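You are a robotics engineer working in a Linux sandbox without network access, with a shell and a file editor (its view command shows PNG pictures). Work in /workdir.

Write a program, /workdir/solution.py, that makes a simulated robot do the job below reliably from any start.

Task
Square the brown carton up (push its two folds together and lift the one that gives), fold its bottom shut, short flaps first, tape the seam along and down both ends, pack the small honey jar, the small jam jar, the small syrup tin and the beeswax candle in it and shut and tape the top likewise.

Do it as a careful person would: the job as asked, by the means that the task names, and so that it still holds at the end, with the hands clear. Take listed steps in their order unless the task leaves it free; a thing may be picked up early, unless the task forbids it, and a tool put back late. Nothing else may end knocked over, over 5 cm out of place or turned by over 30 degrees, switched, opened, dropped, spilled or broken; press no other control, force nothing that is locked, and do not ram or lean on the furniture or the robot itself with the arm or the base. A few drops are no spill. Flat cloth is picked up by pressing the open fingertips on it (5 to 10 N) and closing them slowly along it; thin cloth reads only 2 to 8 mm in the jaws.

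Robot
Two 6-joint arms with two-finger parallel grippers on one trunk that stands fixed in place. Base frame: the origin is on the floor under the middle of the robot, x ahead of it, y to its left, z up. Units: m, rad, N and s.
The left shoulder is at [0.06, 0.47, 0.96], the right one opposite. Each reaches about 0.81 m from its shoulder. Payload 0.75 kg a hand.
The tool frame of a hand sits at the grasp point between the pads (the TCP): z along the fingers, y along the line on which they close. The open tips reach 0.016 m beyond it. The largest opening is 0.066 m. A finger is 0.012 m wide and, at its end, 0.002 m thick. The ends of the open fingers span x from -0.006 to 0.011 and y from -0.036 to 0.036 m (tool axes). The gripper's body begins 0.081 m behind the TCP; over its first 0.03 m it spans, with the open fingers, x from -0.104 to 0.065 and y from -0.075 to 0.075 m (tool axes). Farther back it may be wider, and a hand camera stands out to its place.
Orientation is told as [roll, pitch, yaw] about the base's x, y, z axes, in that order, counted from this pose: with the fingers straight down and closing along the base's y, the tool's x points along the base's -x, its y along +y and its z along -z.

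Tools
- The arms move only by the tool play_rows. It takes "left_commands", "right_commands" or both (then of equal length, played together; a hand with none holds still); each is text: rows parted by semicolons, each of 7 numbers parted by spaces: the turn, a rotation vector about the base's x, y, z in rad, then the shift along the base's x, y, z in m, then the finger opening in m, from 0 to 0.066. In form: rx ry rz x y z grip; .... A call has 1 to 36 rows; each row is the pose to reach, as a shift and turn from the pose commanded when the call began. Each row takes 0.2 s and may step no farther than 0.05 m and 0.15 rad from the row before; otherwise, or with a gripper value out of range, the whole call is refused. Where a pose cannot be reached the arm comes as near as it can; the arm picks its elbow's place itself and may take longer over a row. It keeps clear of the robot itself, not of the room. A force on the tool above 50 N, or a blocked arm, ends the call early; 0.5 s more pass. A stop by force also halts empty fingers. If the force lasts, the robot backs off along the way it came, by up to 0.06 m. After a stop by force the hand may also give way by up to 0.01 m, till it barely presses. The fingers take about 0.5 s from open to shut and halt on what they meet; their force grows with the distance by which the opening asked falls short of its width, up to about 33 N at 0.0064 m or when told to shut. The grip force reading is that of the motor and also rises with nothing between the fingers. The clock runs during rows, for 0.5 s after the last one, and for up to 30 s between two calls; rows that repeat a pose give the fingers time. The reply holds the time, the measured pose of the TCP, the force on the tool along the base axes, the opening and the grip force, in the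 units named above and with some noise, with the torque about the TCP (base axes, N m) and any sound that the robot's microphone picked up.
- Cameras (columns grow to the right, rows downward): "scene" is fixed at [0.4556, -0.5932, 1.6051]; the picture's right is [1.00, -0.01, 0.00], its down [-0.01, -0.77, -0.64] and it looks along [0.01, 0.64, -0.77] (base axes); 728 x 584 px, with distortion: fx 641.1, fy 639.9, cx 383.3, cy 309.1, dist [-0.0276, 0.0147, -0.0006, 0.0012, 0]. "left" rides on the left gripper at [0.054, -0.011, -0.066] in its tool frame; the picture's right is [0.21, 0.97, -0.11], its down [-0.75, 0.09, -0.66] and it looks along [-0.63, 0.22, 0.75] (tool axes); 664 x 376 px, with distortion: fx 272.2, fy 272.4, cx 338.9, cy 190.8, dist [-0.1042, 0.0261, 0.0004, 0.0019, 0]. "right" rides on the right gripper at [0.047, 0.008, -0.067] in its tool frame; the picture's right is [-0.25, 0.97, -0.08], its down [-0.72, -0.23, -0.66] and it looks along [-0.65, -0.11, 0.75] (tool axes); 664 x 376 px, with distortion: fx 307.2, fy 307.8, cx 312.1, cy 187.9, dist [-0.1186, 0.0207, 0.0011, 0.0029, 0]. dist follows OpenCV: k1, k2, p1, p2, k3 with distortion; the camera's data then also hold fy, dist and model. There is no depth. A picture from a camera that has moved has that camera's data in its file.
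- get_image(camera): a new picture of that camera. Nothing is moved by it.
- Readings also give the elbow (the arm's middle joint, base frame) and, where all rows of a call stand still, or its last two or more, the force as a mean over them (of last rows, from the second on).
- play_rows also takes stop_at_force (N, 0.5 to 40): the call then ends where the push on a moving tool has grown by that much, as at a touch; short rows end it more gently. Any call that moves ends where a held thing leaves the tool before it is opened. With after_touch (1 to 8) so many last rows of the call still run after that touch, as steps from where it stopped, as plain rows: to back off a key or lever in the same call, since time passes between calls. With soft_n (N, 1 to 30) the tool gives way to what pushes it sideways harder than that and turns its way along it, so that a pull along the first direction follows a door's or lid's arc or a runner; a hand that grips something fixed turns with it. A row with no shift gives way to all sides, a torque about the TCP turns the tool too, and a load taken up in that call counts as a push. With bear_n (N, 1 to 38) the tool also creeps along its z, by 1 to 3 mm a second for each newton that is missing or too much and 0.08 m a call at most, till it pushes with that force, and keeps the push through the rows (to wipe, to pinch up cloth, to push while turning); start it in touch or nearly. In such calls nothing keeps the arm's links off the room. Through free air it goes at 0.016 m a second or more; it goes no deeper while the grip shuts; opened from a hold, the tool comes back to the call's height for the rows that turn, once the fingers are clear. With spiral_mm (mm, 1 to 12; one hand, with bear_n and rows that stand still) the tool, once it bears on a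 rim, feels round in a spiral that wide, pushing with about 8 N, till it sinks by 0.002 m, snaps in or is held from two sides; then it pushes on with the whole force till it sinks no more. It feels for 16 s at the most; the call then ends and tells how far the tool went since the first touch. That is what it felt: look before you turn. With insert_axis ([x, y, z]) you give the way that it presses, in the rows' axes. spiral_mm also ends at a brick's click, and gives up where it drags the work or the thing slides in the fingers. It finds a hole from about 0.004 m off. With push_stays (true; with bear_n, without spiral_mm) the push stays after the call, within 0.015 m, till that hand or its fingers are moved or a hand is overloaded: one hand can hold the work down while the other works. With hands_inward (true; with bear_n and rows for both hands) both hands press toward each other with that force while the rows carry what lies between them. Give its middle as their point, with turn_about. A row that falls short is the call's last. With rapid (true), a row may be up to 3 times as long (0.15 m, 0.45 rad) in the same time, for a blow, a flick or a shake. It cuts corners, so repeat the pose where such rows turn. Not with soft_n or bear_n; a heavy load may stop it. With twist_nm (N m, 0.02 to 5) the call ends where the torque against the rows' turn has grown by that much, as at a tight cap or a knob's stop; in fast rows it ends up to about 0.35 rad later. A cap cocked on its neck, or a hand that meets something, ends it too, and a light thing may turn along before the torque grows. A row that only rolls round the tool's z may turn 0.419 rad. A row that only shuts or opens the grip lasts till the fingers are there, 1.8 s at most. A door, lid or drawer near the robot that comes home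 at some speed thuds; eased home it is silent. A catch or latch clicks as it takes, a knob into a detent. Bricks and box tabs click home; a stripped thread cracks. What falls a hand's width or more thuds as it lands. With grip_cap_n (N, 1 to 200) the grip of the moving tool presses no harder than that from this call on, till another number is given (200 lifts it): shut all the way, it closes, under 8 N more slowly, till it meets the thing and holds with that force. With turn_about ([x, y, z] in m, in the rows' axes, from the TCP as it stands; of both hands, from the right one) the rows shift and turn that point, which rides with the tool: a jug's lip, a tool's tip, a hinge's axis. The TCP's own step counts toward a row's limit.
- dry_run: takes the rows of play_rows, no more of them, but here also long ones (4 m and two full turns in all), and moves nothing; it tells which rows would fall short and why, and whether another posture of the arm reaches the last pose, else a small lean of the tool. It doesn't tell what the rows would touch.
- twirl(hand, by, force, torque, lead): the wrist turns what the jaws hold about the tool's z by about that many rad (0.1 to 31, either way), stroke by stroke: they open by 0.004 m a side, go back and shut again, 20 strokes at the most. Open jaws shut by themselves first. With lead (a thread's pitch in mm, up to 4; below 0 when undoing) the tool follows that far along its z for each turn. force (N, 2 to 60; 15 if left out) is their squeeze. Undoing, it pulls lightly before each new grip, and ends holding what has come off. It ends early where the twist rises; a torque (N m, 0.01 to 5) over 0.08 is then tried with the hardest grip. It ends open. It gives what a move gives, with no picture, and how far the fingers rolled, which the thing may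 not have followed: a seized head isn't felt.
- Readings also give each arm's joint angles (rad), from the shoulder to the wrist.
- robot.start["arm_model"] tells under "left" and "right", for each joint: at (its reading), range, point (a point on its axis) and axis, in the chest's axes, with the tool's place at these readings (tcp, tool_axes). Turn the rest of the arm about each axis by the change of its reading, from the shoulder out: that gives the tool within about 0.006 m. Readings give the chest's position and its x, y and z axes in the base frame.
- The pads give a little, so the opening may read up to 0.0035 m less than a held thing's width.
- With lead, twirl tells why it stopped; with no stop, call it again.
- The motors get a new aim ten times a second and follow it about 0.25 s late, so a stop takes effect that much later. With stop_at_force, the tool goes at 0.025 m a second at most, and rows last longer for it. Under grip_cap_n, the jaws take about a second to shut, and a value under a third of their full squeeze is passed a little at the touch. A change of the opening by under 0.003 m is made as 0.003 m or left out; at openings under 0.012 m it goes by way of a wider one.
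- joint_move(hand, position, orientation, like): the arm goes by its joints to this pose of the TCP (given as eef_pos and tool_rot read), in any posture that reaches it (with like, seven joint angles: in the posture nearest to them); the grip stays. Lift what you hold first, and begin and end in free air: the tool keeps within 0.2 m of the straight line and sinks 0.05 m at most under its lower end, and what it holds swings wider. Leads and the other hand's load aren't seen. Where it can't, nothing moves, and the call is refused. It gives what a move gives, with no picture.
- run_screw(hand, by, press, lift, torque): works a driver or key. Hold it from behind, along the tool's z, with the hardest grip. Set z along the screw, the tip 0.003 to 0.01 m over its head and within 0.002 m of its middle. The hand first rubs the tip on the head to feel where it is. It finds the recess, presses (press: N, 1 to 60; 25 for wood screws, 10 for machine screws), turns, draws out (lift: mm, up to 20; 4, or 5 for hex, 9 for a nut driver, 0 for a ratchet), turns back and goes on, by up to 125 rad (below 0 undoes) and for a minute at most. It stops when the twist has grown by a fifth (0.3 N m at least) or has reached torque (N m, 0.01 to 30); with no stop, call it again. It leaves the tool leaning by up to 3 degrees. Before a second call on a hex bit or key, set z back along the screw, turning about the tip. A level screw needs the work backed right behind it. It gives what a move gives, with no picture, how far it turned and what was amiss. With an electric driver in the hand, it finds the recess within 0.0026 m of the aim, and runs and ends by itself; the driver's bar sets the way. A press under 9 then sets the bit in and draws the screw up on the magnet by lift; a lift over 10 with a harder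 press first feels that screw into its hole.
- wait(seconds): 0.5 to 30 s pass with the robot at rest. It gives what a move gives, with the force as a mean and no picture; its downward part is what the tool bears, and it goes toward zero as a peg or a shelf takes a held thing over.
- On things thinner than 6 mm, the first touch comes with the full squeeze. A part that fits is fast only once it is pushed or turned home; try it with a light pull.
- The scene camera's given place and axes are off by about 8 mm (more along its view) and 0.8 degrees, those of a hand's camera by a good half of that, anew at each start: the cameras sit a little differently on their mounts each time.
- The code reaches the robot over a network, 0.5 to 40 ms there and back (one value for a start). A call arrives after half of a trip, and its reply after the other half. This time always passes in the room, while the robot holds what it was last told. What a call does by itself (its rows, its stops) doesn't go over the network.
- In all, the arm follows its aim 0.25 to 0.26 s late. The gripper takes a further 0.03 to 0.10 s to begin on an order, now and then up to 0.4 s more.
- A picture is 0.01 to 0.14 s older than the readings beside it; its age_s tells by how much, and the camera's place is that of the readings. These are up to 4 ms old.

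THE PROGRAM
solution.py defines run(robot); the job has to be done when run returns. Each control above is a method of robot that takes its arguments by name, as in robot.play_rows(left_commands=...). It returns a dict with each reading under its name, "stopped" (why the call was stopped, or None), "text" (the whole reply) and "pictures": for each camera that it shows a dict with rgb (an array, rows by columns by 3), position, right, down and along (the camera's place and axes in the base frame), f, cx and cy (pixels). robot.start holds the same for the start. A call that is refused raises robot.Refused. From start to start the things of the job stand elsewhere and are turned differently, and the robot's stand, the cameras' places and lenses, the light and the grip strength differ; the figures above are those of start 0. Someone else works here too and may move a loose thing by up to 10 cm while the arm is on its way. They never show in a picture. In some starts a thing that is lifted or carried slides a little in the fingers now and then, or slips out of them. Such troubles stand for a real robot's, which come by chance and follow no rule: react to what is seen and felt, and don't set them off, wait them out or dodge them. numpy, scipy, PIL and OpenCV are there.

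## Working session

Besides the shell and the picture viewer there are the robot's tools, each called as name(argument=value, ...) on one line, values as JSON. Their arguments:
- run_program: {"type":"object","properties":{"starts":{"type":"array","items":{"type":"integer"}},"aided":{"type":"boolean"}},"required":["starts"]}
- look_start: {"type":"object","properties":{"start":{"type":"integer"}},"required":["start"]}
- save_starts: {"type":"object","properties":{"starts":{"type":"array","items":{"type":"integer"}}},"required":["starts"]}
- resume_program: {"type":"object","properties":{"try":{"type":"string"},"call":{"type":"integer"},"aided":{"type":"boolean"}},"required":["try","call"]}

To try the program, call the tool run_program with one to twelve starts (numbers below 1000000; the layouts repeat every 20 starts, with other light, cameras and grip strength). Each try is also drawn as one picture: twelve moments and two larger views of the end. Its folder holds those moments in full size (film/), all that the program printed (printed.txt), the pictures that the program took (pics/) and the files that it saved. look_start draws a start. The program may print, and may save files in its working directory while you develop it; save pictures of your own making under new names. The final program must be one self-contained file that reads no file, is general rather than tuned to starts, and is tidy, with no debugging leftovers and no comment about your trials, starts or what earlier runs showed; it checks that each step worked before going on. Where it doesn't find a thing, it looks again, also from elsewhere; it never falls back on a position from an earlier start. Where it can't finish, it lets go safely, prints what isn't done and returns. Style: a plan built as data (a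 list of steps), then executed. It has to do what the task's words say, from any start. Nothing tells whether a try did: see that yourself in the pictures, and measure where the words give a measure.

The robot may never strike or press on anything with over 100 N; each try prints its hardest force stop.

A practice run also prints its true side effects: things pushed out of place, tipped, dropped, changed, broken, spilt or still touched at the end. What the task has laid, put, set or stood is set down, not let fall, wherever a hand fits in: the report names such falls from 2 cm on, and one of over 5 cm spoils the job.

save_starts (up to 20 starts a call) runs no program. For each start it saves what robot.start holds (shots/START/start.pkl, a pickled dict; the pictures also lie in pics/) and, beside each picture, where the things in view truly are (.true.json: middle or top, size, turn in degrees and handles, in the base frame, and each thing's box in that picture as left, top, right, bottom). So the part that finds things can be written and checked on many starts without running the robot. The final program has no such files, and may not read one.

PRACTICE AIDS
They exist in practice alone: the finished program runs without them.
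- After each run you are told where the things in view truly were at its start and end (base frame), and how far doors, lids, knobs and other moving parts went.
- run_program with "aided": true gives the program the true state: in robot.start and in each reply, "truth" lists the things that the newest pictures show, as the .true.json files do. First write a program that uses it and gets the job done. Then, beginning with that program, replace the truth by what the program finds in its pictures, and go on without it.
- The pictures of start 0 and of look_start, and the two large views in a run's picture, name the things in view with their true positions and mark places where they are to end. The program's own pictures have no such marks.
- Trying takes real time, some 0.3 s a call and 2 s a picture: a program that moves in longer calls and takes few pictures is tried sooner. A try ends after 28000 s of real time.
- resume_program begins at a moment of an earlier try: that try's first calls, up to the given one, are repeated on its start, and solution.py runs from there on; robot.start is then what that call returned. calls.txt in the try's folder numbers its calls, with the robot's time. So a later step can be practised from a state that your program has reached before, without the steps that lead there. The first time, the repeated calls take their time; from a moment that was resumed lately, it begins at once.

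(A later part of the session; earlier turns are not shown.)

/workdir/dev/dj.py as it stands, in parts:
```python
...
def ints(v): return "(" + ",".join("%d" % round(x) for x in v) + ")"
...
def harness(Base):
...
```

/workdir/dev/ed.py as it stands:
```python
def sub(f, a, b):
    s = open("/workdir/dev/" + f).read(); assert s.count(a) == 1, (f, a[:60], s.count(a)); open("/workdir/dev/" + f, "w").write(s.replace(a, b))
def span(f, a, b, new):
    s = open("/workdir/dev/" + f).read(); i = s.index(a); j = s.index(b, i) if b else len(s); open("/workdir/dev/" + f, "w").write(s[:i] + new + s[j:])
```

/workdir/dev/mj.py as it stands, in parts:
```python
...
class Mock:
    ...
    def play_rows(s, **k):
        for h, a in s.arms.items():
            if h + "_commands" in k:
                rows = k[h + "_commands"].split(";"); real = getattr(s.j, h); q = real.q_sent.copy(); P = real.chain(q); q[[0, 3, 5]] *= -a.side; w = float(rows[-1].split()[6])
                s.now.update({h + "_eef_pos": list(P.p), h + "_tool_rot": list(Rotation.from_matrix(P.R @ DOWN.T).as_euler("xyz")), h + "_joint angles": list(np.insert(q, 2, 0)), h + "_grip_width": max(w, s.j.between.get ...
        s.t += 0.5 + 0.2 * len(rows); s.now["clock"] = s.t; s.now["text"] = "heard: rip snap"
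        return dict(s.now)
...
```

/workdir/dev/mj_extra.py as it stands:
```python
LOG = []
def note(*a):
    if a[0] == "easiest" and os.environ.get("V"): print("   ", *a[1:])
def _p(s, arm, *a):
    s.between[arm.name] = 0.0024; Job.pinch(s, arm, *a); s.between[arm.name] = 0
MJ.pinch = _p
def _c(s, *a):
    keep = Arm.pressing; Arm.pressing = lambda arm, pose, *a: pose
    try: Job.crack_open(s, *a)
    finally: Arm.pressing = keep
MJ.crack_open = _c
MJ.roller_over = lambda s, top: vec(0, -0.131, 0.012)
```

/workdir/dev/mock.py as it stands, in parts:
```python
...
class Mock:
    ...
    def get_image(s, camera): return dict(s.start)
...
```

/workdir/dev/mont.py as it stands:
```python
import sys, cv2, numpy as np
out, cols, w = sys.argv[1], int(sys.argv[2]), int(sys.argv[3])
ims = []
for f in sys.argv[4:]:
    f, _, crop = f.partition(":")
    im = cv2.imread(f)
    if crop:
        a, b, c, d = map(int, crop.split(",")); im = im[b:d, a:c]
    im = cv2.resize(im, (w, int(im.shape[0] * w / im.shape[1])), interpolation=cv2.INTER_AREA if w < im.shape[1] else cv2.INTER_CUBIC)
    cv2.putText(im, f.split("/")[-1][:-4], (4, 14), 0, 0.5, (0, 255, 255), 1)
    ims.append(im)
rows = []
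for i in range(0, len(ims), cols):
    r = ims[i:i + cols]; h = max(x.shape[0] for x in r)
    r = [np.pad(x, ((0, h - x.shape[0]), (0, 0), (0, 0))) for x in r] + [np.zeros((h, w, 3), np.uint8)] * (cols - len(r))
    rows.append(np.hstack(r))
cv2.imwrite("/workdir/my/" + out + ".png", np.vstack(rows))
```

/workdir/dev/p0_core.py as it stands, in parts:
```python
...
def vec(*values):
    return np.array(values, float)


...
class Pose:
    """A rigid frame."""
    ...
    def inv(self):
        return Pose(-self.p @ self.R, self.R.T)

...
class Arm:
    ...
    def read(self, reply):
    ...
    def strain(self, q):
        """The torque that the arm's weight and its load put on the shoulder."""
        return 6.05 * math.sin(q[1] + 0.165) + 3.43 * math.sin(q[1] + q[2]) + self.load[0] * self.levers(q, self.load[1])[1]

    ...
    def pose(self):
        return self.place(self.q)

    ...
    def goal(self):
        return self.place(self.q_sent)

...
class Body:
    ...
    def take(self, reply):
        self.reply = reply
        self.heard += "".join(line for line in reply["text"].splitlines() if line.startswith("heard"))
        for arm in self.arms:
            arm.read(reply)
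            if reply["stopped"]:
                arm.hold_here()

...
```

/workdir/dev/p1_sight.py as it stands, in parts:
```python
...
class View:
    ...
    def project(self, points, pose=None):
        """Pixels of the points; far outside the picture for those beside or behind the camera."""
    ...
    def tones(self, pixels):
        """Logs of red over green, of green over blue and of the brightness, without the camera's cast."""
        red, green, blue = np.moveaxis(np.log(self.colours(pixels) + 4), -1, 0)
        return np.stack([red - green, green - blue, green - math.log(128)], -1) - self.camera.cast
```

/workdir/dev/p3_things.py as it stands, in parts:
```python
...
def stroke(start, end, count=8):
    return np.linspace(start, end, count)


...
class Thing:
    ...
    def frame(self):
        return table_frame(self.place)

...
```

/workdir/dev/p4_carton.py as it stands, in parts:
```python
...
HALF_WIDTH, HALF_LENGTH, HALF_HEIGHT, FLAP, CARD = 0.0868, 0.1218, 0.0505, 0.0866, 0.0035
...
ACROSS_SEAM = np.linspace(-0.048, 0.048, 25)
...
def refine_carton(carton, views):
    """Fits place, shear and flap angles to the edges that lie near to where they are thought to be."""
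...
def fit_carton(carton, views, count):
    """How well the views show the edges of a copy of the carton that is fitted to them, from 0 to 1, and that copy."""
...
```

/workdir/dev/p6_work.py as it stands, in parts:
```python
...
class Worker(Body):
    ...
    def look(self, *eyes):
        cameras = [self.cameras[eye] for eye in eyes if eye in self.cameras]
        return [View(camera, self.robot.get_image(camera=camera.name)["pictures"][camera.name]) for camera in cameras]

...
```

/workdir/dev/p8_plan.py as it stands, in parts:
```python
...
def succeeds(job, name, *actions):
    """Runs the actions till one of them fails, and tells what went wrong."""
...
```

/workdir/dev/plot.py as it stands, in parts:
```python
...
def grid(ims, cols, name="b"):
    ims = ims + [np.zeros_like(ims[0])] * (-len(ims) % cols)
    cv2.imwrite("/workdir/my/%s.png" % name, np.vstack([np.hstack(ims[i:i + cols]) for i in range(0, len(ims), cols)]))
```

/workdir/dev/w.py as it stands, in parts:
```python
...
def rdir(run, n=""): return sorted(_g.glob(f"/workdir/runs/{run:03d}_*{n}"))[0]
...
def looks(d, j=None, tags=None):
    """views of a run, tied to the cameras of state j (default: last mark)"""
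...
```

```bash
cd /workdir/dev; cat mkx mkd; cat > x1.py <<'E'
def run(robot):
    j = harness(Job)(robot); take = j.take; F = (j.carton.frame @ Pose(Z * (1.5 * CARD - HALF_HEIGHT))).inv()
    def logged(r):
        take(r); a = j.right; note("Q", j.robot.n, ints(F @ a.goal.p * 1000), ints(F @ a.pose.p * 1000), a.q_sent.round(2), (a.q - a.q_sent).round(2), ints(a.force), "%.1f" % a.strain(a.q))
    j.take = logged
    succeeds(j, "pack", partial(j.pack, j.items[2])); j.look("scene", j.right)
E
./mkx x1.py
```

```text
#!/bin/bash
# mkx file.py : dev solution = parts + harness + experiment file
cd /workdir/dev; cat p[0-9]_*.py dj.py "$@" > ../solution.py; python3 -m py_compile ../solution.py; date
#!/bin/bash
# mkd [last step] : dev solution with the harness
cd /workdir/dev; (cat p[0-9]_*.py dj.py; echo "def run(robot): dev_run(robot, \"${1:-clear}\")") > ../solution.py; python3 -m py_compile ../solution.py; date
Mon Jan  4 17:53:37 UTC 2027
```

resume_program(try="098_start315", call=282, aided=true)

```text
start 315: the program crashed; ended at 580 s after 2 calls; force stops 0; side effects: none; picture: runs/099_start315/film.png
truly, at the start (base frame, m): brown carton middle [0.446, -0.018, 0.733], turned -98.0 degrees; small honey jar middle [0.365, -0.369, 0.765], turned -106.0 degrees; brown carton inside top [0.402, -0.012, 0.82], turned -98.0 degrees; small jam jar middle [0.65, 0.203, 0.762], turned -90.0 degrees; small syrup tin middle [0.668, -0.295, 0.767], turned -20.0 degrees; beeswax candle middle [0.511, 0.196, 0.761], turned -111.0 degrees; brown carton back wall middle [0.421, -0.186, 0.743], turned to 178.0 degrees (shut 90.0, open 0.0); brown carton back bottom flap middle [0.328, -0.173, 0.743], turned to 0.0 degrees (shut 90.0,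 open 0.0); brown carton back top flap middle [0.514, -0.2, 0.743], turned to 0.0 degrees (shut 90.0, open 0.0); brown carton front bottom flap middle [0.353, -0.004, 0.733], turned to 0.0 degrees (shut 90.0, open 0.0); brown carton left bottom flap middle [0.362, 0.03, 0.74], turned to 0.0 degrees (shut 90.0, open 0.0); brown carton left wall middle [0.451, 0.016, 0.74], turned to 2.0 degrees (shut 90.0, open 0.0); brown carton front top flap middle [0.539, -0.032, 0.733], turned to 0.0 degrees (shut 90.0, open 0.0); brown carton left top flap middle [0.54, 0.003, 0.74], turned to 0.0 degrees (shut 90.0, open 0.0)
truly, at the end (base frame, m): brown carton middle [0.504, 0.061, 0.784], turned -91.0 degrees; small honey jar middle [0.469, -0.02, 0.773], turned 138.0 degrees; small jam jar middle [0.382, 0.007, 0.77], turned 165.0 degrees; small syrup tin middle [0.668, -0.295, 0.767], turned -20.0 degrees; beeswax candle middle [0.572, 0.256, 0.761], turned -111.0 degrees; brown carton right top flap middle [0.416, -0.061, 0.874], turned to 0.5 degrees (shut 90.0, open 0.0); brown carton left top flap middle [0.419, 0.183, 0.874], turned to 0.1 degrees (shut 90.0, open 0.0); brown carton back top flap middle [0.324, 0.061, 0.877], turned to -9.3 degrees (shut 90.0, open 0.0); brown carton right wall middle [0.415, -0.061, 0.784], turned to 88.9 degrees (shut 90.0, open 0.0); brown carton left wall middle [0.419, 0.183, 0.784], turned to 88.9 degrees (shut 90.0, open 0.0); brown carton back wall middle [0.331, 0.061, 0.784], turned to 91.1 degrees (shut 90.0, open 0.0); brown carton front top flap middle [0.511, 0.061, 0.877], turned to -9.4 degrees (shut 90.0, open 0.0); brown carton right bottom flap middle [0.416, -0.018, 0.737], turned to 89.9 degrees (shut 90.0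, open 0.0); brown carton left bottom flap middle [0.42, 0.139, 0.737], turned to 89.9 degrees (shut 90.0, open 0.0); brown carton back bottom flap middle [0.374, 0.06, 0.733], turned to 90.2 degrees (shut 90.0, open 0.0); brown carton front bottom flap middle [0.461, 0.061, 0.733], turned to 90.2 degrees (shut 90.0, open 0.0)
truly, parts that move: brown carton back wall turns from 90 (shut) to 0 (open) degrees: 178 at the start, 84.1 to 178 on the way, 91.1 at the end; brown carton back bottom flap turns from 90 (shut) to 0 (open) degrees: 0 at the start, -1.5 to 90.3 on the way, 90.2 at the end; brown carton back top flap turns from 90 (shut) to 0 (open) degrees: 0 at the start, -10.1 to 6.2 on the way, -9.3 at the end; brown carton front bottom flap turns from 90 (shut) to 0 (open) degrees: 0 at the start, -0.7 to 90.3 on the way, 90.2 at the end; brown carton left bottom flap turns from 90 (shut) to 0 (open) degrees: 0 at the start, 0 to 146.1 on the way, 89.9 at the end; brown carton left wall turns from 90 (shut) to 0 (open) degrees: 2 at the start, 2 to 95.9 on the way, 88.9 at the end; brown carton front top flap turns from 90 (shut) to 0 (open) degrees: 0 at the start, -9.5 to 3.8 on the way, -9.4 at the end; brown carton left top flap turns from 90 (shut) to 0 (open) degrees: 0 at the start, -1.3 to 0.5 on the way, 0.1 at the end
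resumed 098_start315 pack:b:1 0.0004
Traceback (most recent call last):
  File "solution.py", line 2222, in run
    succeeds(j, "pack", partial(j.pack, j.items[2])); j.look("scene", j.right)
    ~~~~~~~~^^^^^^^^^^^^^^^^^^^^^^^^^^^^^^^^^^^^^^^^
  File "solution.py", line 2082, in succeeds
    action()
    ~~~~~~^^
  File "solution.py", line 2016, in pack
    self.inspect()
    ~~~~~~~~~~~~^^
  File "solution.py", line 1593, in inspect
    self.views += self.look_at(arm, target, distance, np.clip(heading(target - arm.shoulder), inward - spread, inward + spread), pitch)
                  ~~~~~~~~~~~~^^^^^^^^^^^^^^^^^^^^^^^^^^^^^^^^^^^^^^^^^^^^^^^^^^^^^^^^^^^^^^^^^^^^^^^^^^^^^^^^^^^^^^^^^^^^^^^^^^^^^^^^^
  File "solution.py", line 1205, in look_at
    return self.look(arm)
           ~~~~~~~~~^^^^^
  File "solution.py", line 2170, in look
    pickle.dump(dict(n=s.robot.n, tag=s.tag, cam=v.camera.name, pic={k: x for k, x in p.items() if k != "rgb"}, T=dict(s.robot.T), fresh=list(s.robot.fresh), state=s.state()), open("looks.pkl", "ab"))
                                                                                                                                                                    ~~~~~~~^^
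  File "solution.py", line 2161, in state
    def state(s): return dumps({k: v for k, v in s.__dict__.items() if k not in ("robot", "reply", "views")})
                         ~~~~~^^^^^^^^^^^^^^^^^^^^^^^^^^^^^^^^^^^^^^^^^^^^^^^^^^^^^^^^^^^^^^^^^^^^^^^^^^^^^^^
  File "solution.py", line 2120, in dumps
    f = io.BytesIO(); Pk(f).dump(o); return f.getvalue()
                      ~~~~~~~~~~^^^
AttributeError: Can't get local object 'run.<locals>.logged'
```

```bash
cd /workdir/dev; grep ^Q ../runs/099_*/notes.txt | tail -7
```

```text
Q 1 (-112,-168,261) (-110,-169,260) [0.94 0.07 1.67 0.08 1.14 0.03] [-0.01  0.   -0.    0.    0.   -0.01] (-5,-9,-3) 4.8
```

```bash
cd /workdir/dev; cat > e1.py <<'E'
from ed import *
sub("dj.py","        def state(s):","""        def take(s, r):
            goals = [(a.goal, a.q_sent) for a in s.arms]; super().take(r)
            with open("trace.txt", "a") as f:
                for a, (g, q) in zip(s.arms, goals): print(a.name[0].upper(), s.robot.n, ints(g.p * 1000), ints((a.pose.p - g.p) * 1000), "q" + ints(q * 100), ints((a.q - q) * 100), "F" + ints(a.force), "w%.4f/%.0f" % (a.width, r[a.name + "_gripper_force"]), file=f)
        def state(s):""")
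E
PYTHONPATH=. python3 e1.py; cat > x1.py <<'E'
def run(robot):
    j = harness(Job)(robot)
    succeeds(j, "pack", partial(j.pack, j.items[2])); j.look("scene", j.right)
E
./mkx x1.py
```

```text
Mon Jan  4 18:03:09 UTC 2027
```

resume_program(try="098_start315", call=282, aided=true)

```text
start 315: the program ran to its end; ended at 615 s after 26 calls; force stops 0; side effects: small syrup tin was let fall 3 cm into its place; picture: runs/100_start315/film.png
truly, at the start (base frame, m): brown carton middle [0.446, -0.018, 0.733], turned -98.0 degrees; small honey jar middle [0.365, -0.369, 0.765], turned -106.0 degrees; brown carton inside top [0.402, -0.012, 0.82], turned -98.0 degrees; small jam jar middle [0.65, 0.203, 0.762], turned -90.0 degrees; small syrup tin middle [0.668, -0.295, 0.767], turned -20.0 degrees; beeswax candle middle [0.511, 0.196, 0.761], turned -111.0 degrees; brown carton back wall middle [0.421, -0.186, 0.743], turned to 178.0 degrees (shut 90.0, open 0.0); brown carton back bottom flap middle [0.328, -0.173, 0.743], turned to 0.0 degrees (shut 90.0, open 0.0); brown carton back top flap middle [0.514, -0.2, 0.743], turned to 0.0 degrees (shut 90.0, open 0.0); brown carton front bottom flap middle [0.353, -0.004, 0.733], turned to 0.0 degrees (shut 90.0, open 0.0); brown carton left bottom flap middle [0.362, 0.03, 0.74], turned to 0.0 degrees (shut 90.0, open 0.0); brown carton left wall middle [0.451, 0.016, 0.74], turned to 2.0 degrees (shut 90.0, open 0.0); brown carton front top flap middle [0.539, -0.032, 0.733], turned to 0.0 degrees (shut 90.0, open 0.0); brown carton left top flap middle [0.54, 0.003, 0.74], turned to 0.0 degrees (shut 90.0, open 0.0)
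truly, at the end (base frame, m): brown carton middle [0.504, 0.061, 0.784], turned -91.0 degrees; small honey jar middle [0.469, -0.021, 0.773], turned 138.0 degrees; small jam jar middle [0.382, 0.007, 0.77], turned 165.0 degrees; small syrup tin middle [0.727, -0.272, 0.767], turned -19.0 degrees; beeswax candle middle [0.572, 0.256, 0.761], turned -111.0 degrees; brown carton front top flap middle [0.511, 0.061, 0.877], turned to -9.4 degrees (shut 90.0, open 0.0); brown carton left top flap middle [0.419, 0.183, 0.874], turned to 0.1 degrees (shut 90.0, open 0.0); brown carton back top flap middle [0.324, 0.061, 0.877], turned to -9.3 degrees (shut 90.0, open 0.0); brown carton right top flap middle [0.416, -0.061, 0.874], turned to 0.5 degrees (shut 90.0, open 0.0); brown carton left wall middle [0.419, 0.183, 0.784], turned to 88.9 degrees (shut 90.0, open 0.0); brown carton back wall middle [0.331, 0.061, 0.784], turned to 91.1 degrees (shut 90.0, open 0.0); brown carton right wall middle [0.415, -0.061, 0.784], turned to 88.9 degrees (shut 90.0, open 0.0); brown carton front bottom flap middle [0.461, 0.061, 0.733], turned to 90.2 degrees (shut 90.0, open 0.0); brown carton left bottom flap middle [0.42, 0.139, 0.737], turned to 89.9 degrees (shut 90.0, open 0.0); brown carton right bottom flap middle [0.416, -0.018, 0.737], turned to 89.9 degrees (shut 90.0, open 0.0); brown carton back bottom flap middle [0.374, 0.06, 0.733], turned to 90.2 degrees (shut 90.0, open 0.0)
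truly, parts that move: brown carton back wall turns from 90 (shut) to 0 (open) degrees: 178 at the start, 91.1 to 178 on the way, 91.1 at the end; brown carton back bottom flap turns from 90 (shut) to 0 (open) degrees: 0 at the start, 0 to 90.2 on the way, 90.2 at the end; brown carton back top flap turns from 90 (shut) to 0 (open) degrees: 0 at the start, -9.3 to 0 on the way, -9.3 at the end; brown carton front bottom flap turns from 90 (shut) to 0 (open) degrees: 0 at the start, 0 to 90.2 on the way, 90.2 at the end; brown carton left bottom flap turns from 90 (shut) to 0 (open) degrees: 0 at the start, 0 to 89.9 on the way, 89.9 at the end; brown carton left wall turns from 90 (shut) to 0 (open) degrees: 2 at the start, 2 to 88.9 on the way, 88.9 at the end; brown carton front top flap turns from 90 (shut) to 0 (open) degrees: 0 at the start, -9.4 to 0 on the way, -9.4 at the end; brown carton left top flap turns from 90 (shut) to 0 (open) degrees: 0 at the start, 0 to 0.1 on the way, 0.1 at the end
resumed 098_start315 pack:b:1 0.0004
```

```bash
cd /workdir/dev; grep ^R ../runs/100_*/trace.txt | tail -7; python3 mont.py a 2 600 $(ls ../runs/100_*/pics/*.png | sort -V | tail -2)
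```

```text
R 18 (459,66,981) (2,1,1) q(93,92,38,-2,135,22) (0,2,-4,0,1,0) F(-10,-12,-4) w0.0000/26
R 19 (459,66,861) (2,1,0) q(93,88,87,-4,91,27) (0,0,0,0,-1,0) F(4,4,4) w0.0000/26
R 20 (459,66,789) (4,1,1) q(93,97,94,-6,75,30) (0,1,-2,-1,1,0) F(3,5,4) w0.0000/26
R 21 (456,66,788) (-1,2,-1) q(93,97,95,-6,74,30) (0,1,-1,0,0,0) F(12,16,-5) w0.0000/26
R 22 (453,62,762) (-2,-1,-5) q(93,100,96,-6,72,30) (0,1,0,0,0,0) F(-12,-15,3) w0.0000/26
R 23 (451,61,807) (-3,2,-5) q(93,93,95,-5,81,29) (0,1,0,0,0,0) F(-2,-2,-5) w0.0455/0
R 24 (459,66,951) (0,2,-2) q(93,86,61,-2,119,24) (0,2,-3,0,1,0) F(-14,-17,-5) w0.0455/0
```

View /workdir/my/a.png

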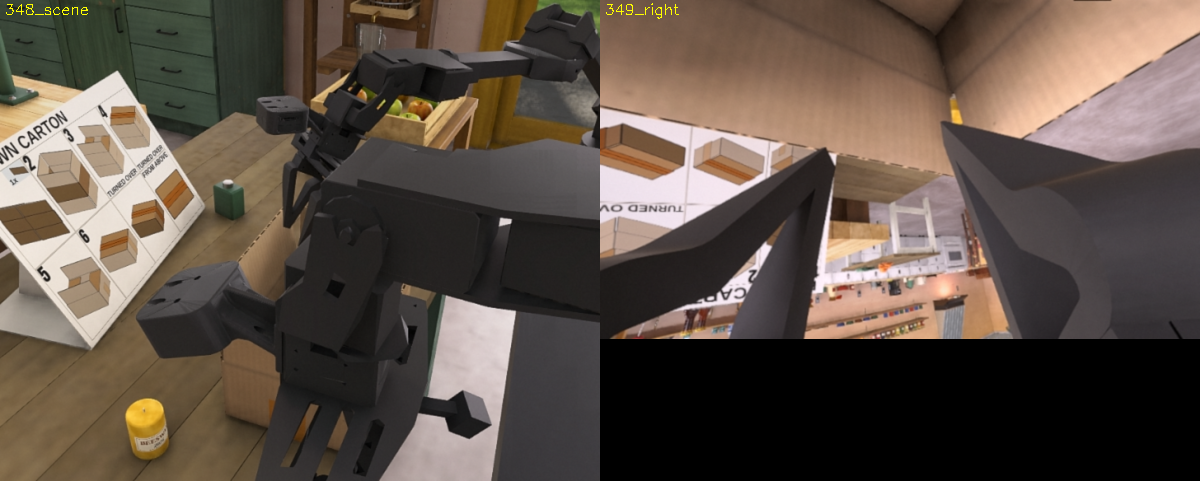

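```bash
cd /workdir/dev; grep ^R ../runs/100_*/trace.txt | head -14 | tail -11; cat ../runs/100_*/notes.txt | cut -c1-120 | tail -6
```

```text
R 6 (640,-282,837) (3,-3,1) q(41,77,117,-41,91,110) (-1,0,-1,0,0,-1) F(-15,-6,1) w0.0580/0
R 9 (654,-287,810) (1,-1,-1) q(39,85,111,-41,88,108) (0,0,0,0,0,0) F(-15,-4,2) w0.0580/0
R 10 (678,-296,766) (0,0,-3) q(35,99,98,-40,85,105) (0,1,0,0,0,-1) F(-19,-6,4) w0.0357/33
R 11 (685,-293,793) (-6,-2,-27) q(35,95,98,-40,85,104) (0,4,0,0,-1,1) F(23,8,-15) w0.0357/33
R 12 (685,-293,793) (12,3,18) q(35,95,98,-40,85,104) (0,0,-4,1,0,-1) F(-9,-4,0) w0.0000/26
R 13 (681,-294,785) (1,1,2) q(35,95,101,-39,83,103) (0,0,0,0,0,1) F(10,3,1) w0.0000/26
R 14 (689,-291,817) (-2,0,-8) q(35,90,101,-39,82,104) (0,1,0,0,0,0) F(2,0,-5) w0.0000/26
R 15 (689,-291,817) (-2,0,-8) q(35,90,101,-39,82,104) (0,1,0,0,0,0) F(3,1,-6) w0.0000/26
R 16 (689,-291,817) (-2,0,-8) q(35,90,101,-39,82,104) (0,1,0,0,0,0) F(3,1,-4) w0.0000/26
R 17 (459,66,981) (1,2,-3) q(93,92,38,-2,135,22) (0,1,-1,0,-1,0) F(-11,-14,-4) w0.0000/25
R 18 (459,66,981) (2,1,1) q(93,92,38,-2,135,22) (0,2,-4,0,1,0) F(-10,-12,-4) w0.0000/26
track 0.65 moved0 (0,-1,0) yaw-0 sh1/1 fl(-9,1,-9,0)/(-9,0,-9,0)
easiest packing 1.2 (18,4) right (36,3,0)
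again 2 True sy1.07/83(0,0,-1)
TEXT 12 stopped in row 5 (right hand): the held thing left the tool; the commanded pose is now the measured one
picked syrup tin right w0.000 score 1.07 25.7
put syrup tin (-9,-6,-13)
```

```bash
cd /workdir/dev; cat > ../solution.py <<'E'
def run(robot):
    def show(r): print({k[6:]: r[k] for k in r if k.startswith("right_") and "elbow" not in k and "mom" not in k}, r.get("stopped"))
    show(robot.start); robot.get_image(camera="right"); robot.get_image(camera="scene")
    show(robot.play_rows(right_commands="; ".join(f"0 0 0 0 0 {-z} 0" for z in (0.015, 0.03, 0.045, 0.06, 0.075, 0.09, 0.105, 0.12, 0.12))))
    robot.get_image(camera="right"); robot.get_image(camera="scene")
E
```

```text
(no output)
```

resume_program(try="098_start315", call=297, aided=true)

```text
start 315: the program ran to its end; ended at 612 s after 5 calls; force stops 0; side effects: gift syrup is still touched; picture: runs/101_start315/film.png
truly, at the start (base frame, m): brown carton middle [0.446, -0.018, 0.733], turned -98.0 degrees; small honey jar middle [0.365, -0.369, 0.765], turned -106.0 degrees; brown carton inside top [0.402, -0.012, 0.82], turned -98.0 degrees; small jam jar middle [0.65, 0.203, 0.762], turned -90.0 degrees; small syrup tin middle [0.668, -0.295, 0.767], turned -20.0 degrees; beeswax candle middle [0.511, 0.196, 0.761], turned -111.0 degrees; brown carton back wall middle [0.421, -0.186, 0.743], turned to 178.0 degrees (shut 90.0, open 0.0); brown carton back bottom flap middle [0.328, -0.173, 0.743], turned to 0.0 degrees (shut 90.0, open 0.0); brown carton back top flap middle [0.514, -0.2, 0.743], turned to 0.0 degrees (shut 90.0, open 0.0); brown carton front bottom flap middle [0.353, -0.004, 0.733], turned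 to 0.0 degrees (shut 90.0, open 0.0); brown carton left bottom flap middle [0.362, 0.03, 0.74], turned to 0.0 degrees (shut 90.0, open 0.0); brown carton left wall middle [0.451, 0.016, 0.74], turned to 2.0 degrees (shut 90.0, open 0.0); brown carton front top flap middle [0.539, -0.032, 0.733], turned to 0.0 degrees (shut 90.0, open 0.0); brown carton left top flap middle [0.54, 0.003, 0.74], turned to 0.0 degrees (shut 90.0, open 0.0)
truly, at the end (base frame, m): brown carton middle [0.504, 0.061, 0.784], turned -91.0 degrees; small honey jar middle [0.469, -0.02, 0.773], turned 138.0 degrees; brown carton inside top [0.418, 0.062, 0.739], turned -91.0 degrees; small jam jar middle [0.382, 0.007, 0.77], turned 165.0 degrees; small syrup tin middle [0.448, 0.059, 0.833], turned 47.0 degrees; beeswax candle middle [0.572, 0.256, 0.761], turned -111.0 degrees; brown carton front top flap middle [0.511, 0.061, 0.877], turned to -9.4 degrees (shut 90.0, open 0.0); brown carton front bottom flap middle [0.461, 0.061, 0.733], turned to 90.2 degrees (shut 90.0, open 0.0); brown carton left top flap middle [0.419, 0.183, 0.874], turned to 0.1 degrees (shut 90.0, open 0.0); brown carton right top flap middle [0.416, -0.061, 0.874], turned to 0.5 degrees (shut 90.0, open 0.0); brown carton back top flap middle [0.324, 0.061, 0.877], turned to -9.3 degrees (shut 90.0, open 0.0); brown carton back wall middle [0.331, 0.061, 0.784], turned to 91.1 degrees (shut 90.0, open 0.0); brown carton back bottom flap middle [0.374, 0.06, 0.733], turned to 90.2 degrees (shut 90.0, open 0.0); brown carton left bottom flap middle [0.42, 0.139, 0.737], turned to 89.9 degrees (shut 90.0, open 0.0); brown carton left wall middle [0.419, 0.183, 0.784], turned to 88.9 degrees (shut 90.0, open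 0.0); brown carton right bottom flap middle [0.416, -0.018, 0.737], turned to 89.9 degrees (shut 90.0, open 0.0)
truly, parts that move: brown carton back wall turns from 90 (shut) to 0 (open) degrees: 178 at the start, 91.1 to 178 on the way, 91.1 at the end; brown carton back bottom flap turns from 90 (shut) to 0 (open) degrees: 0 at the start, 0 to 90.2 on the way, 90.2 at the end; brown carton back top flap turns from 90 (shut) to 0 (open) degrees: 0 at the start, -9.3 to 0 on the way, -9.3 at the end; brown carton front bottom flap turns from 90 (shut) to 0 (open) degrees: 0 at the start, 0 to 90.2 on the way, 90.2 at the end; brown carton left bottom flap turns from 90 (shut) to 0 (open) degrees: 0 at the start, 0 to 89.9 on the way, 89.9 at the end; brown carton left wall turns from 90 (shut) to 0 (open) degrees: 2 at the start, 2 to 88.9 on the way, 88.9 at the end; brown carton front top flap turns from 90 (shut) to 0 (open) degrees: 0 at the start, -9.4 to 0 on the way, -9.4 at the end; brown carton left top flap turns from 90 (shut) to 0 (open) degrees: 0 at the start, 0 to 0.1 on the way, 0.1 at the end
{'eef_pos': [0.4566, 0.0529, 0.9913], 'tool_rot': [0.097, -0.459, 0.686], 'contact_force': [-11.5, -14.7, -7.1], 'grip_width': 0.0357, 'gripper_force': 33.4, 'joint angles': [0.925, 0.934, 0.0, 0.374, -0.009, 1.367, 0.215]} None
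{'eef_pos': [0.4551, 0.0505, 0.8472], 'tool_rot': [0.092, -0.431, 0.691], 'contact_force': [14.8, 18.9, -5.3], 'grip_width': 0.0357, 'gripper_force': 33.3, 'joint angles': [0.923, 0.925, 0.0, 0.866, -0.009, 0.911, 0.216]} None
```

```bash
cd /workdir/dev; python3 mont.py a 2 500 $(ls ../runs/101_*/pics/*.png | sort -V | tail -4)
```

```text
(no output)
```

View /workdir/my/a.png

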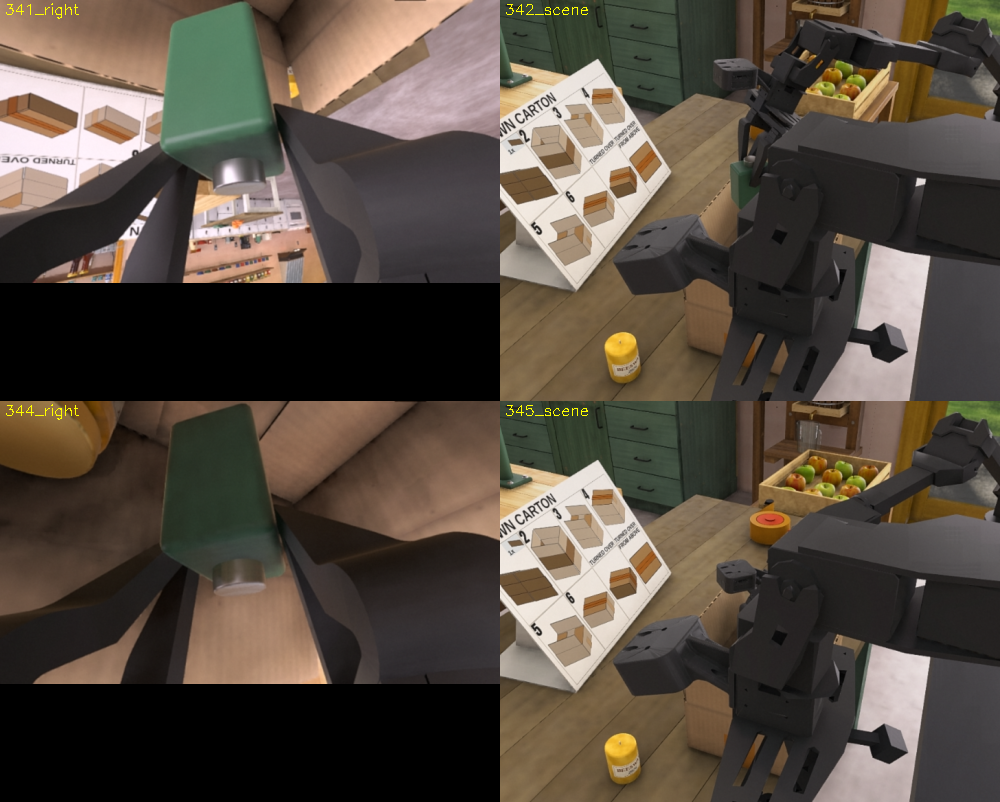

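```bash
cd /workdir/dev; cat mj.py | head -60; cat m4
```

```text
"""ideal mock of the job on true layouts: mj.py 'step step' layouts"""
import warnings; warnings.simplefilter("ignore")
exec(open("/workdir/dev/lm.py").read())
class Mock:
    class Refused(Exception): pass
    def boot(s): s.now = dict(s.start); s.arms = {h: Arm(h, s.start) for h in HANDS}; s.t = 0
    def play_rows(s, **k):
        for h, a in s.arms.items():
            if h + "_commands" in k:
                rows = k[h + "_commands"].split(";"); real = getattr(s.j, h); q = real.q_sent.copy(); P = real.chain(q); q[[0, 3, 5]] *= -a.side; w = float(rows[-1].split()[6])
                s.now.update({h + "_eef_pos": list(P.p), h + "_tool_rot": list(Rotation.from_matrix(P.R @ DOWN.T).as_euler("xyz")), h + "_joint angles": list(np.insert(q, 2, 0)), h + "_grip_width": max(w, s.j.between.get(h, 0))})
        s.t += 0.5 + 0.2 * len(rows); s.now["clock"] = s.t; s.now["text"] = "heard: rip snap"
        return dict(s.now)
    def joint_move(s, hand, **k): return s.play_rows(**{hand + "_commands": "0 0 0 0 0 0 %f" % s.now[hand + "_grip_width"]})
    def wait(s, seconds): return dict(s.now)
class MJ(Job):
    def look(s, *e): return []
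    def find_again(s, *a): return True
    def track(s, *a, **k): return True
    def say(s, *a, **k): pass
    peek = gunsay = gauge = say
    def mark(s, *a): pass
    def pick(s, th, choose):
        def c():
            r = choose(); s.between[r[0].name] = r[2]; return r
        p = th.place.copy(); r = super().pick(th, c); s.log.append(th.name[:3] + ints(p[:2] * 100)); return r
    def put(s, arm, frame, *a, **k):
        super().put(arm, frame, *a, **k); s.between[arm.name] = 0; s.log[-1] += ints(frame.p[:2] * 100)
if os.path.exists("/workdir/dev/mj_extra.py"): exec(open("/workdir/dev/mj_extra.py").read())
def mock(n, steps):
    r = Mock(); j = layout(n, MJ, r); r.boot(); r.j = j; j.between = {}; j.log = []; t = time.time()
    try:
        for a in j.arms: j.swing(a, mirrored(a, *REST))
        for name, step in zip(TAGS, make_plan(j)):
            if name in steps: step.act()
        print(n, "ok %.0fs/%.0fs" % (r.t, time.time() - t), *j.log, flush=True)
    except Trouble as e: print(n, name, e, ["%s:%d" % (f.name, f.lineno) for f in traceback.extract_tb(e.__traceback__) if "p7" in f.filename or "p6" in f.filename or "p8" in f.filename], *j.log, flush=True)
    return j
if __name__ == "__main__" and len(sys.argv) > 1 and sys.argv[0].endswith("mj.py"):
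    for n in map(int, sys.argv[2:] or range(20)): mock(n, sys.argv[1].split())
#!/bin/bash
/workdir/dev/m3 | sed 's/ dragd//g; s/,-\?[0-9]*)/)/g; s/[()]//g' | cut -c1-700 | head -8
```

```bash
cd /workdir/dev; cat > t1.py <<'E'
exec(open("w.py").read())
note=lambda *a:None
for run,st,idx in ((98,308,0),(98,317,0),(98,319,1),(98,316,0),(98,311,0)):
    j,V=looks(rdir(run,st),tags=["laid"])
    groups=[]
    for v in V:
        if not groups or v.n-groups[-1][0].n>30: groups.append([])
        groups[-1].append(v)
    g=groups[idx][:3]; fit,C=fit_carton(g[0].then.carton,g,4)
    top, end = HALF_HEIGHT + CARD / 2, HALF_LENGTH + CARD / 2
    print(st,[ints(C.frame.inv()@v.pose.p*1000) for v in g])
    for z in (12,21,30,39,48):
        row=[]
        for side,v in ((1,g[0]),(-1,g[1])):
            P=C.frame@(vec(0,side*end,top-z/1000)+np.outer(ACROSS_SEAM,X)); t=v.tones(v.project(P))[...,:2].sum(-1)
            row.append("".join("%x"%min(15,max(0,int(x*10))) for x in t))
        print(z,*row)
E
python3 t1.py
```

```text
308 ['(28,262,279)', '(-178,-203,281)', '(421,923,752)']
12 5555556bbbaaaaaaaa9555555 444469bbbbbbaaaa965544444
21 5555556aaaaaaaaaaa9555555 444458aaaaaaaaaa975544444
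30 5555556baaaaaaaaaa9555555 4444456667777777875554444
39 5555557bbaaaaaaaa99555555 4444444545555555555544444
48 5555557abaaaaaa9a99555555 4544444454444445444444444
317 ['(33,271,280)', '(-185,-211,289)', '(-23,1140,1188)']
12 544556abbbbbbaabab7555555 4444458bcbbbbbbbbb9754444
21 555555abbbbbbbbbbb7555555 4444458bccbbbbbbbb9754444
30 5555557776666666555555555 4444457abbbbbbbbbb9754444
39 5555555555555555555555555 4444445677788888898655444
48 5555555555555555555555555 4444444445555555555554444
319 ['(39,261,277)', '(-185,-214,282)', '(327,482,725)']
12 4555559bbbbbcccddd7545445 44444458cddcddcccb8544444
21 55555578999aabbbcc7555545 44444458cddddddddb8654444
30 5555555555555555555555555 44444458cddddddddb8654444
39 5555555555555555555555555 44444558cddddddddb8655445
48 5555557999898777765555555 44554558cddddccdcb8655554
316 ['(28,258,278)', '(-172,-201,284)', '(-391,-428,640)']
12 5555557aaaaaaaaaaa7555555 4444457abbbbbbbba96544444
21 5555557aaaaaaabaaa7555555 4444457abbbbbbbbb97544444
30 5555558aaaaaaaaaaa7555555 4444457abbbbbbbbb97544444
39 5555558aaaaaaaaaaa7555555 4444457abbbbbbbba97554444
48 5555558aaaaaaaaaaa7555555 4444457aaabbaaaaa97554444
311 ['(22,261,277)', '(-173,-216,278)', '(526,549,582)']
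12 5555557aaaaaaaaaaa8555555 444557abbaaaaaaaa86555444
21 5555557aa99aaaaaaa8555555 544456abbaaaaaaaa86555455
30 5555557aaaaaaaaaaa8555555 5555557999999999986555555
39 5555557aaaaaaaaaaa8555555 5545555555555555566555445
48 5555557aaaaaaaaaaa8555555 5545555455555545544555555
```

```bash
cd /workdir/dev; cat > t1.py <<'E'
exec(open("w.py").read())
note=lambda *a:None
ims=[[],[]]
for run,st,idx in ((98,308,0),(98,308,2),(98,317,0),(98,319,0),(98,319,1),(98,316,0),(98,311,0)):
    j,V=looks(rdir(run,st),tags=["laid"])
    groups=[]
    for v in V:
        if not groups or v.n-groups[-1][0].n>30: groups.append([])
        groups[-1].append(v)
    g=groups[idx][:3]; fit,C=fit_carton(g[0].then.carton,g,4)
    top, end = HALF_HEIGHT + CARD / 2, HALF_LENGTH + CARD / 2
    for k,(side,v) in enumerate(((1,g[0]),(-1,g[1]))):
        zz,xx=np.meshgrid(top-np.arange(-20,125)/1000,np.arange(-95,95)/1000,indexing="ij")
        px=v.project(C.frame@np.stack([xx,xx*0+side*end,zz],-1)).astype(np.float32)
        im=cv2.remap(v.rgb[...,::-1],px[...,0],px[...,1],cv2.INTER_LINEAR)
        for z in (20,70,124): im[z,::4]=(0,255,0)
        ims[k].append(im)
grid(ims[0]+ims[1],7)
E
python3 t1.py
```

```text
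(no output)
```

View /workdir/my/b.png

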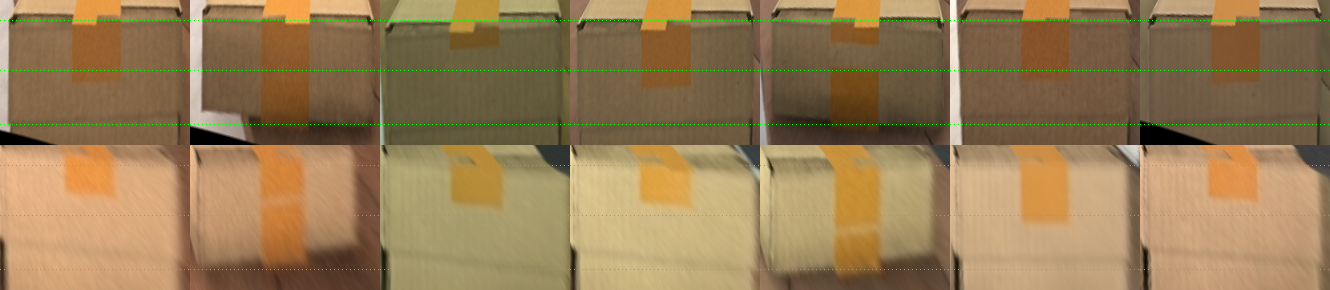

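```bash
cd /workdir/dev; cat > t1.py <<'E'
exec(open("w.py").read())
note=lambda *a:None
for run,st in ((98,308),(98,317),(98,319),(98,316),(98,311),(98,315),(97,309),(97,303),(97,310)):
    j,V=looks(rdir(run,st),tags=["laid"])
    groups=[]
    for v in V:
        if not groups or v.n-groups[-1][0].n>30: groups.append([])
        groups[-1].append(v)
    for g in groups:
        g=g[:3]; fit,C=fit_carton(g[0].then.carton,g,4); row=[]
        top, end = HALF_HEIGHT + CARD / 2, HALF_LENGTH + CARD / 2
        for side,v in ((1,g[0]),(-1,g[1])):
            D=copy.deepcopy(C); refine_carton(D,[v])
            for K in (C,D):
                t=v.tones(v.project(K.frame@stroke((0,side*end,top-0.004),(0,side*end,top-0.064),16)))[...,:2].sum(-1)
                row.append("".join(".#"[int(x>.75)] for x in t))
        print(st,*row)
E
python3 t1.py
```

```text
308 ###############. ################ #######......... ########........
308 ###############. ################ ############.... ##############..
308 ################ ################ ################ ################
317 #######......... #####........... ##########...... #########.......
317 ################ ###############. ##########...... #########.......
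317 ################ ################ ##########...... ##########......
319 ################ ################ #########....... #########.......
319 #####......##### #####......##### ################ ################
319 ################ ################ ################ ################
316 ##############.. ################ ##############.. ##############..
316 ################ ################ ################ ################
311 ###############. ################ ########........ #########.......
315 ###############. ################ #########....... #########.......
309 ################ ################ ##############.. ##############..
309 ################ ################ ################ ################
303 ###############. ################ #############... ##############..
```

```bash
cd /workdir/dev; cat m3 mj_extra.py; grep -n "self.move\|self.go(\|\.play(" p*.py | wc -l; grep -n "self.move\|\.play(\|options" p[0678]*.py | cut -c1-140
```

```text
#!/bin/bash
cd /workdir/dev; . ./all.sh; (V=1 python3 mj.py "$ALL" $(seq 0 9) > /tmp/a.txt 2>&1 & V=1 python3 mj.py "$ALL" $(seq 10 19) > /tmp/b.txt 2>&1; wait); cat /tmp/a.txt /tmp/b.txt | awk '/^    packing/{p=p" "$3 substr($4,1,1)} /^[0-9A-Z]/{if($2=="ok")printf "%s:%s; ",$1,p; else print "\n"substr($0,1,170),p; p=""}'
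LOG = []
def note(*a):
    if a[0] == "easiest" and os.environ.get("V"): print("   ", *a[1:])
def _p(s, arm, *a):
    s.between[arm.name] = 0.0024; Job.pinch(s, arm, *a); s.between[arm.name] = 0
MJ.pinch = _p
def _c(s, *a):
    keep = Arm.pressing; Arm.pressing = lambda arm, pose, *a: pose
    try: Job.crack_open(s, *a)
    finally: Arm.pressing = keep
MJ.crack_open = _c
MJ.roller_over = lambda s, top: vec(0, -0.131, 0.012)
31
p0_core.py:208:    def move(self, paths, step=0.03, turn=0.12, by_joints=False, **options):
p0_core.py:233:        return self.play(rows, **options)
p0_core.py:256:    def play(self, rows, **options):
p0_core.py:271:            self.take(self.robot.play_rows(**commands, **options))
p0_core.py:304:            self.move(paths)
p6_work.py:22:def variants(*options):
p6_work.py:23:    """All combinations of the options, those that stray least from each one's first value coming first."""
p6_work.py:24:    picks = sorted(itertools.product(*(range(len(values)) for values in options)), key=norm)
p6_work.py:25:    return [tuple(values[i] for values, i in zip(options, pick)) for pick in picks]
p6_work.py:58:    def go(self, paths, **options):
p6_work.py:60:        if not self.move(paths, **options):
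p6_work.py:257:            self.play({arm: [(q, arm.grip)] * 2})
p6_work.py:260:            self.play({arm: [(q - vec(0, 0, jog, 0, 0, 0), arm.grip) for jog in (0.07, 0.14, 0, 0.14, 0, 0.14, 0, 0.14, 0)]})
p6_work.py:261:            self.play({arm: [(arm.q + vec(0, 0, 1.5, 0, -0.5, 0) * (q[1] + 0.045 - arm.q[1]), arm.grip)]})
p6_work.py:304:        options = []
p6_work.py:312:            options += [(costs[i], Pose(self.spots[i], R)) for i in np.flatnonzero((room > 0.015) & (spare > 0.022))]
p6_work.py:313:        for _, frame in sorted(options, key=lambda option: option[0]):
p7_job.py:540:        options = []
p7_job.py:549:                    options.append((cost + tightness + max(0, 0.3 - slack), (gap(balls, walls), gap(balls, others)), arm, grip
p7_job.py:550:        if not options:
p7_job.py:552:        best = min(options, key=lambda option: option[0])
p7_job.py:602:                self.move({arm: [arm.pose] + [0.03] * 3 * arm.has_card})
p7_job.py:604:                    self.move({arm: [backed(arm.pose, 0.04) + Z * 0.01]}, step=0.015)
```

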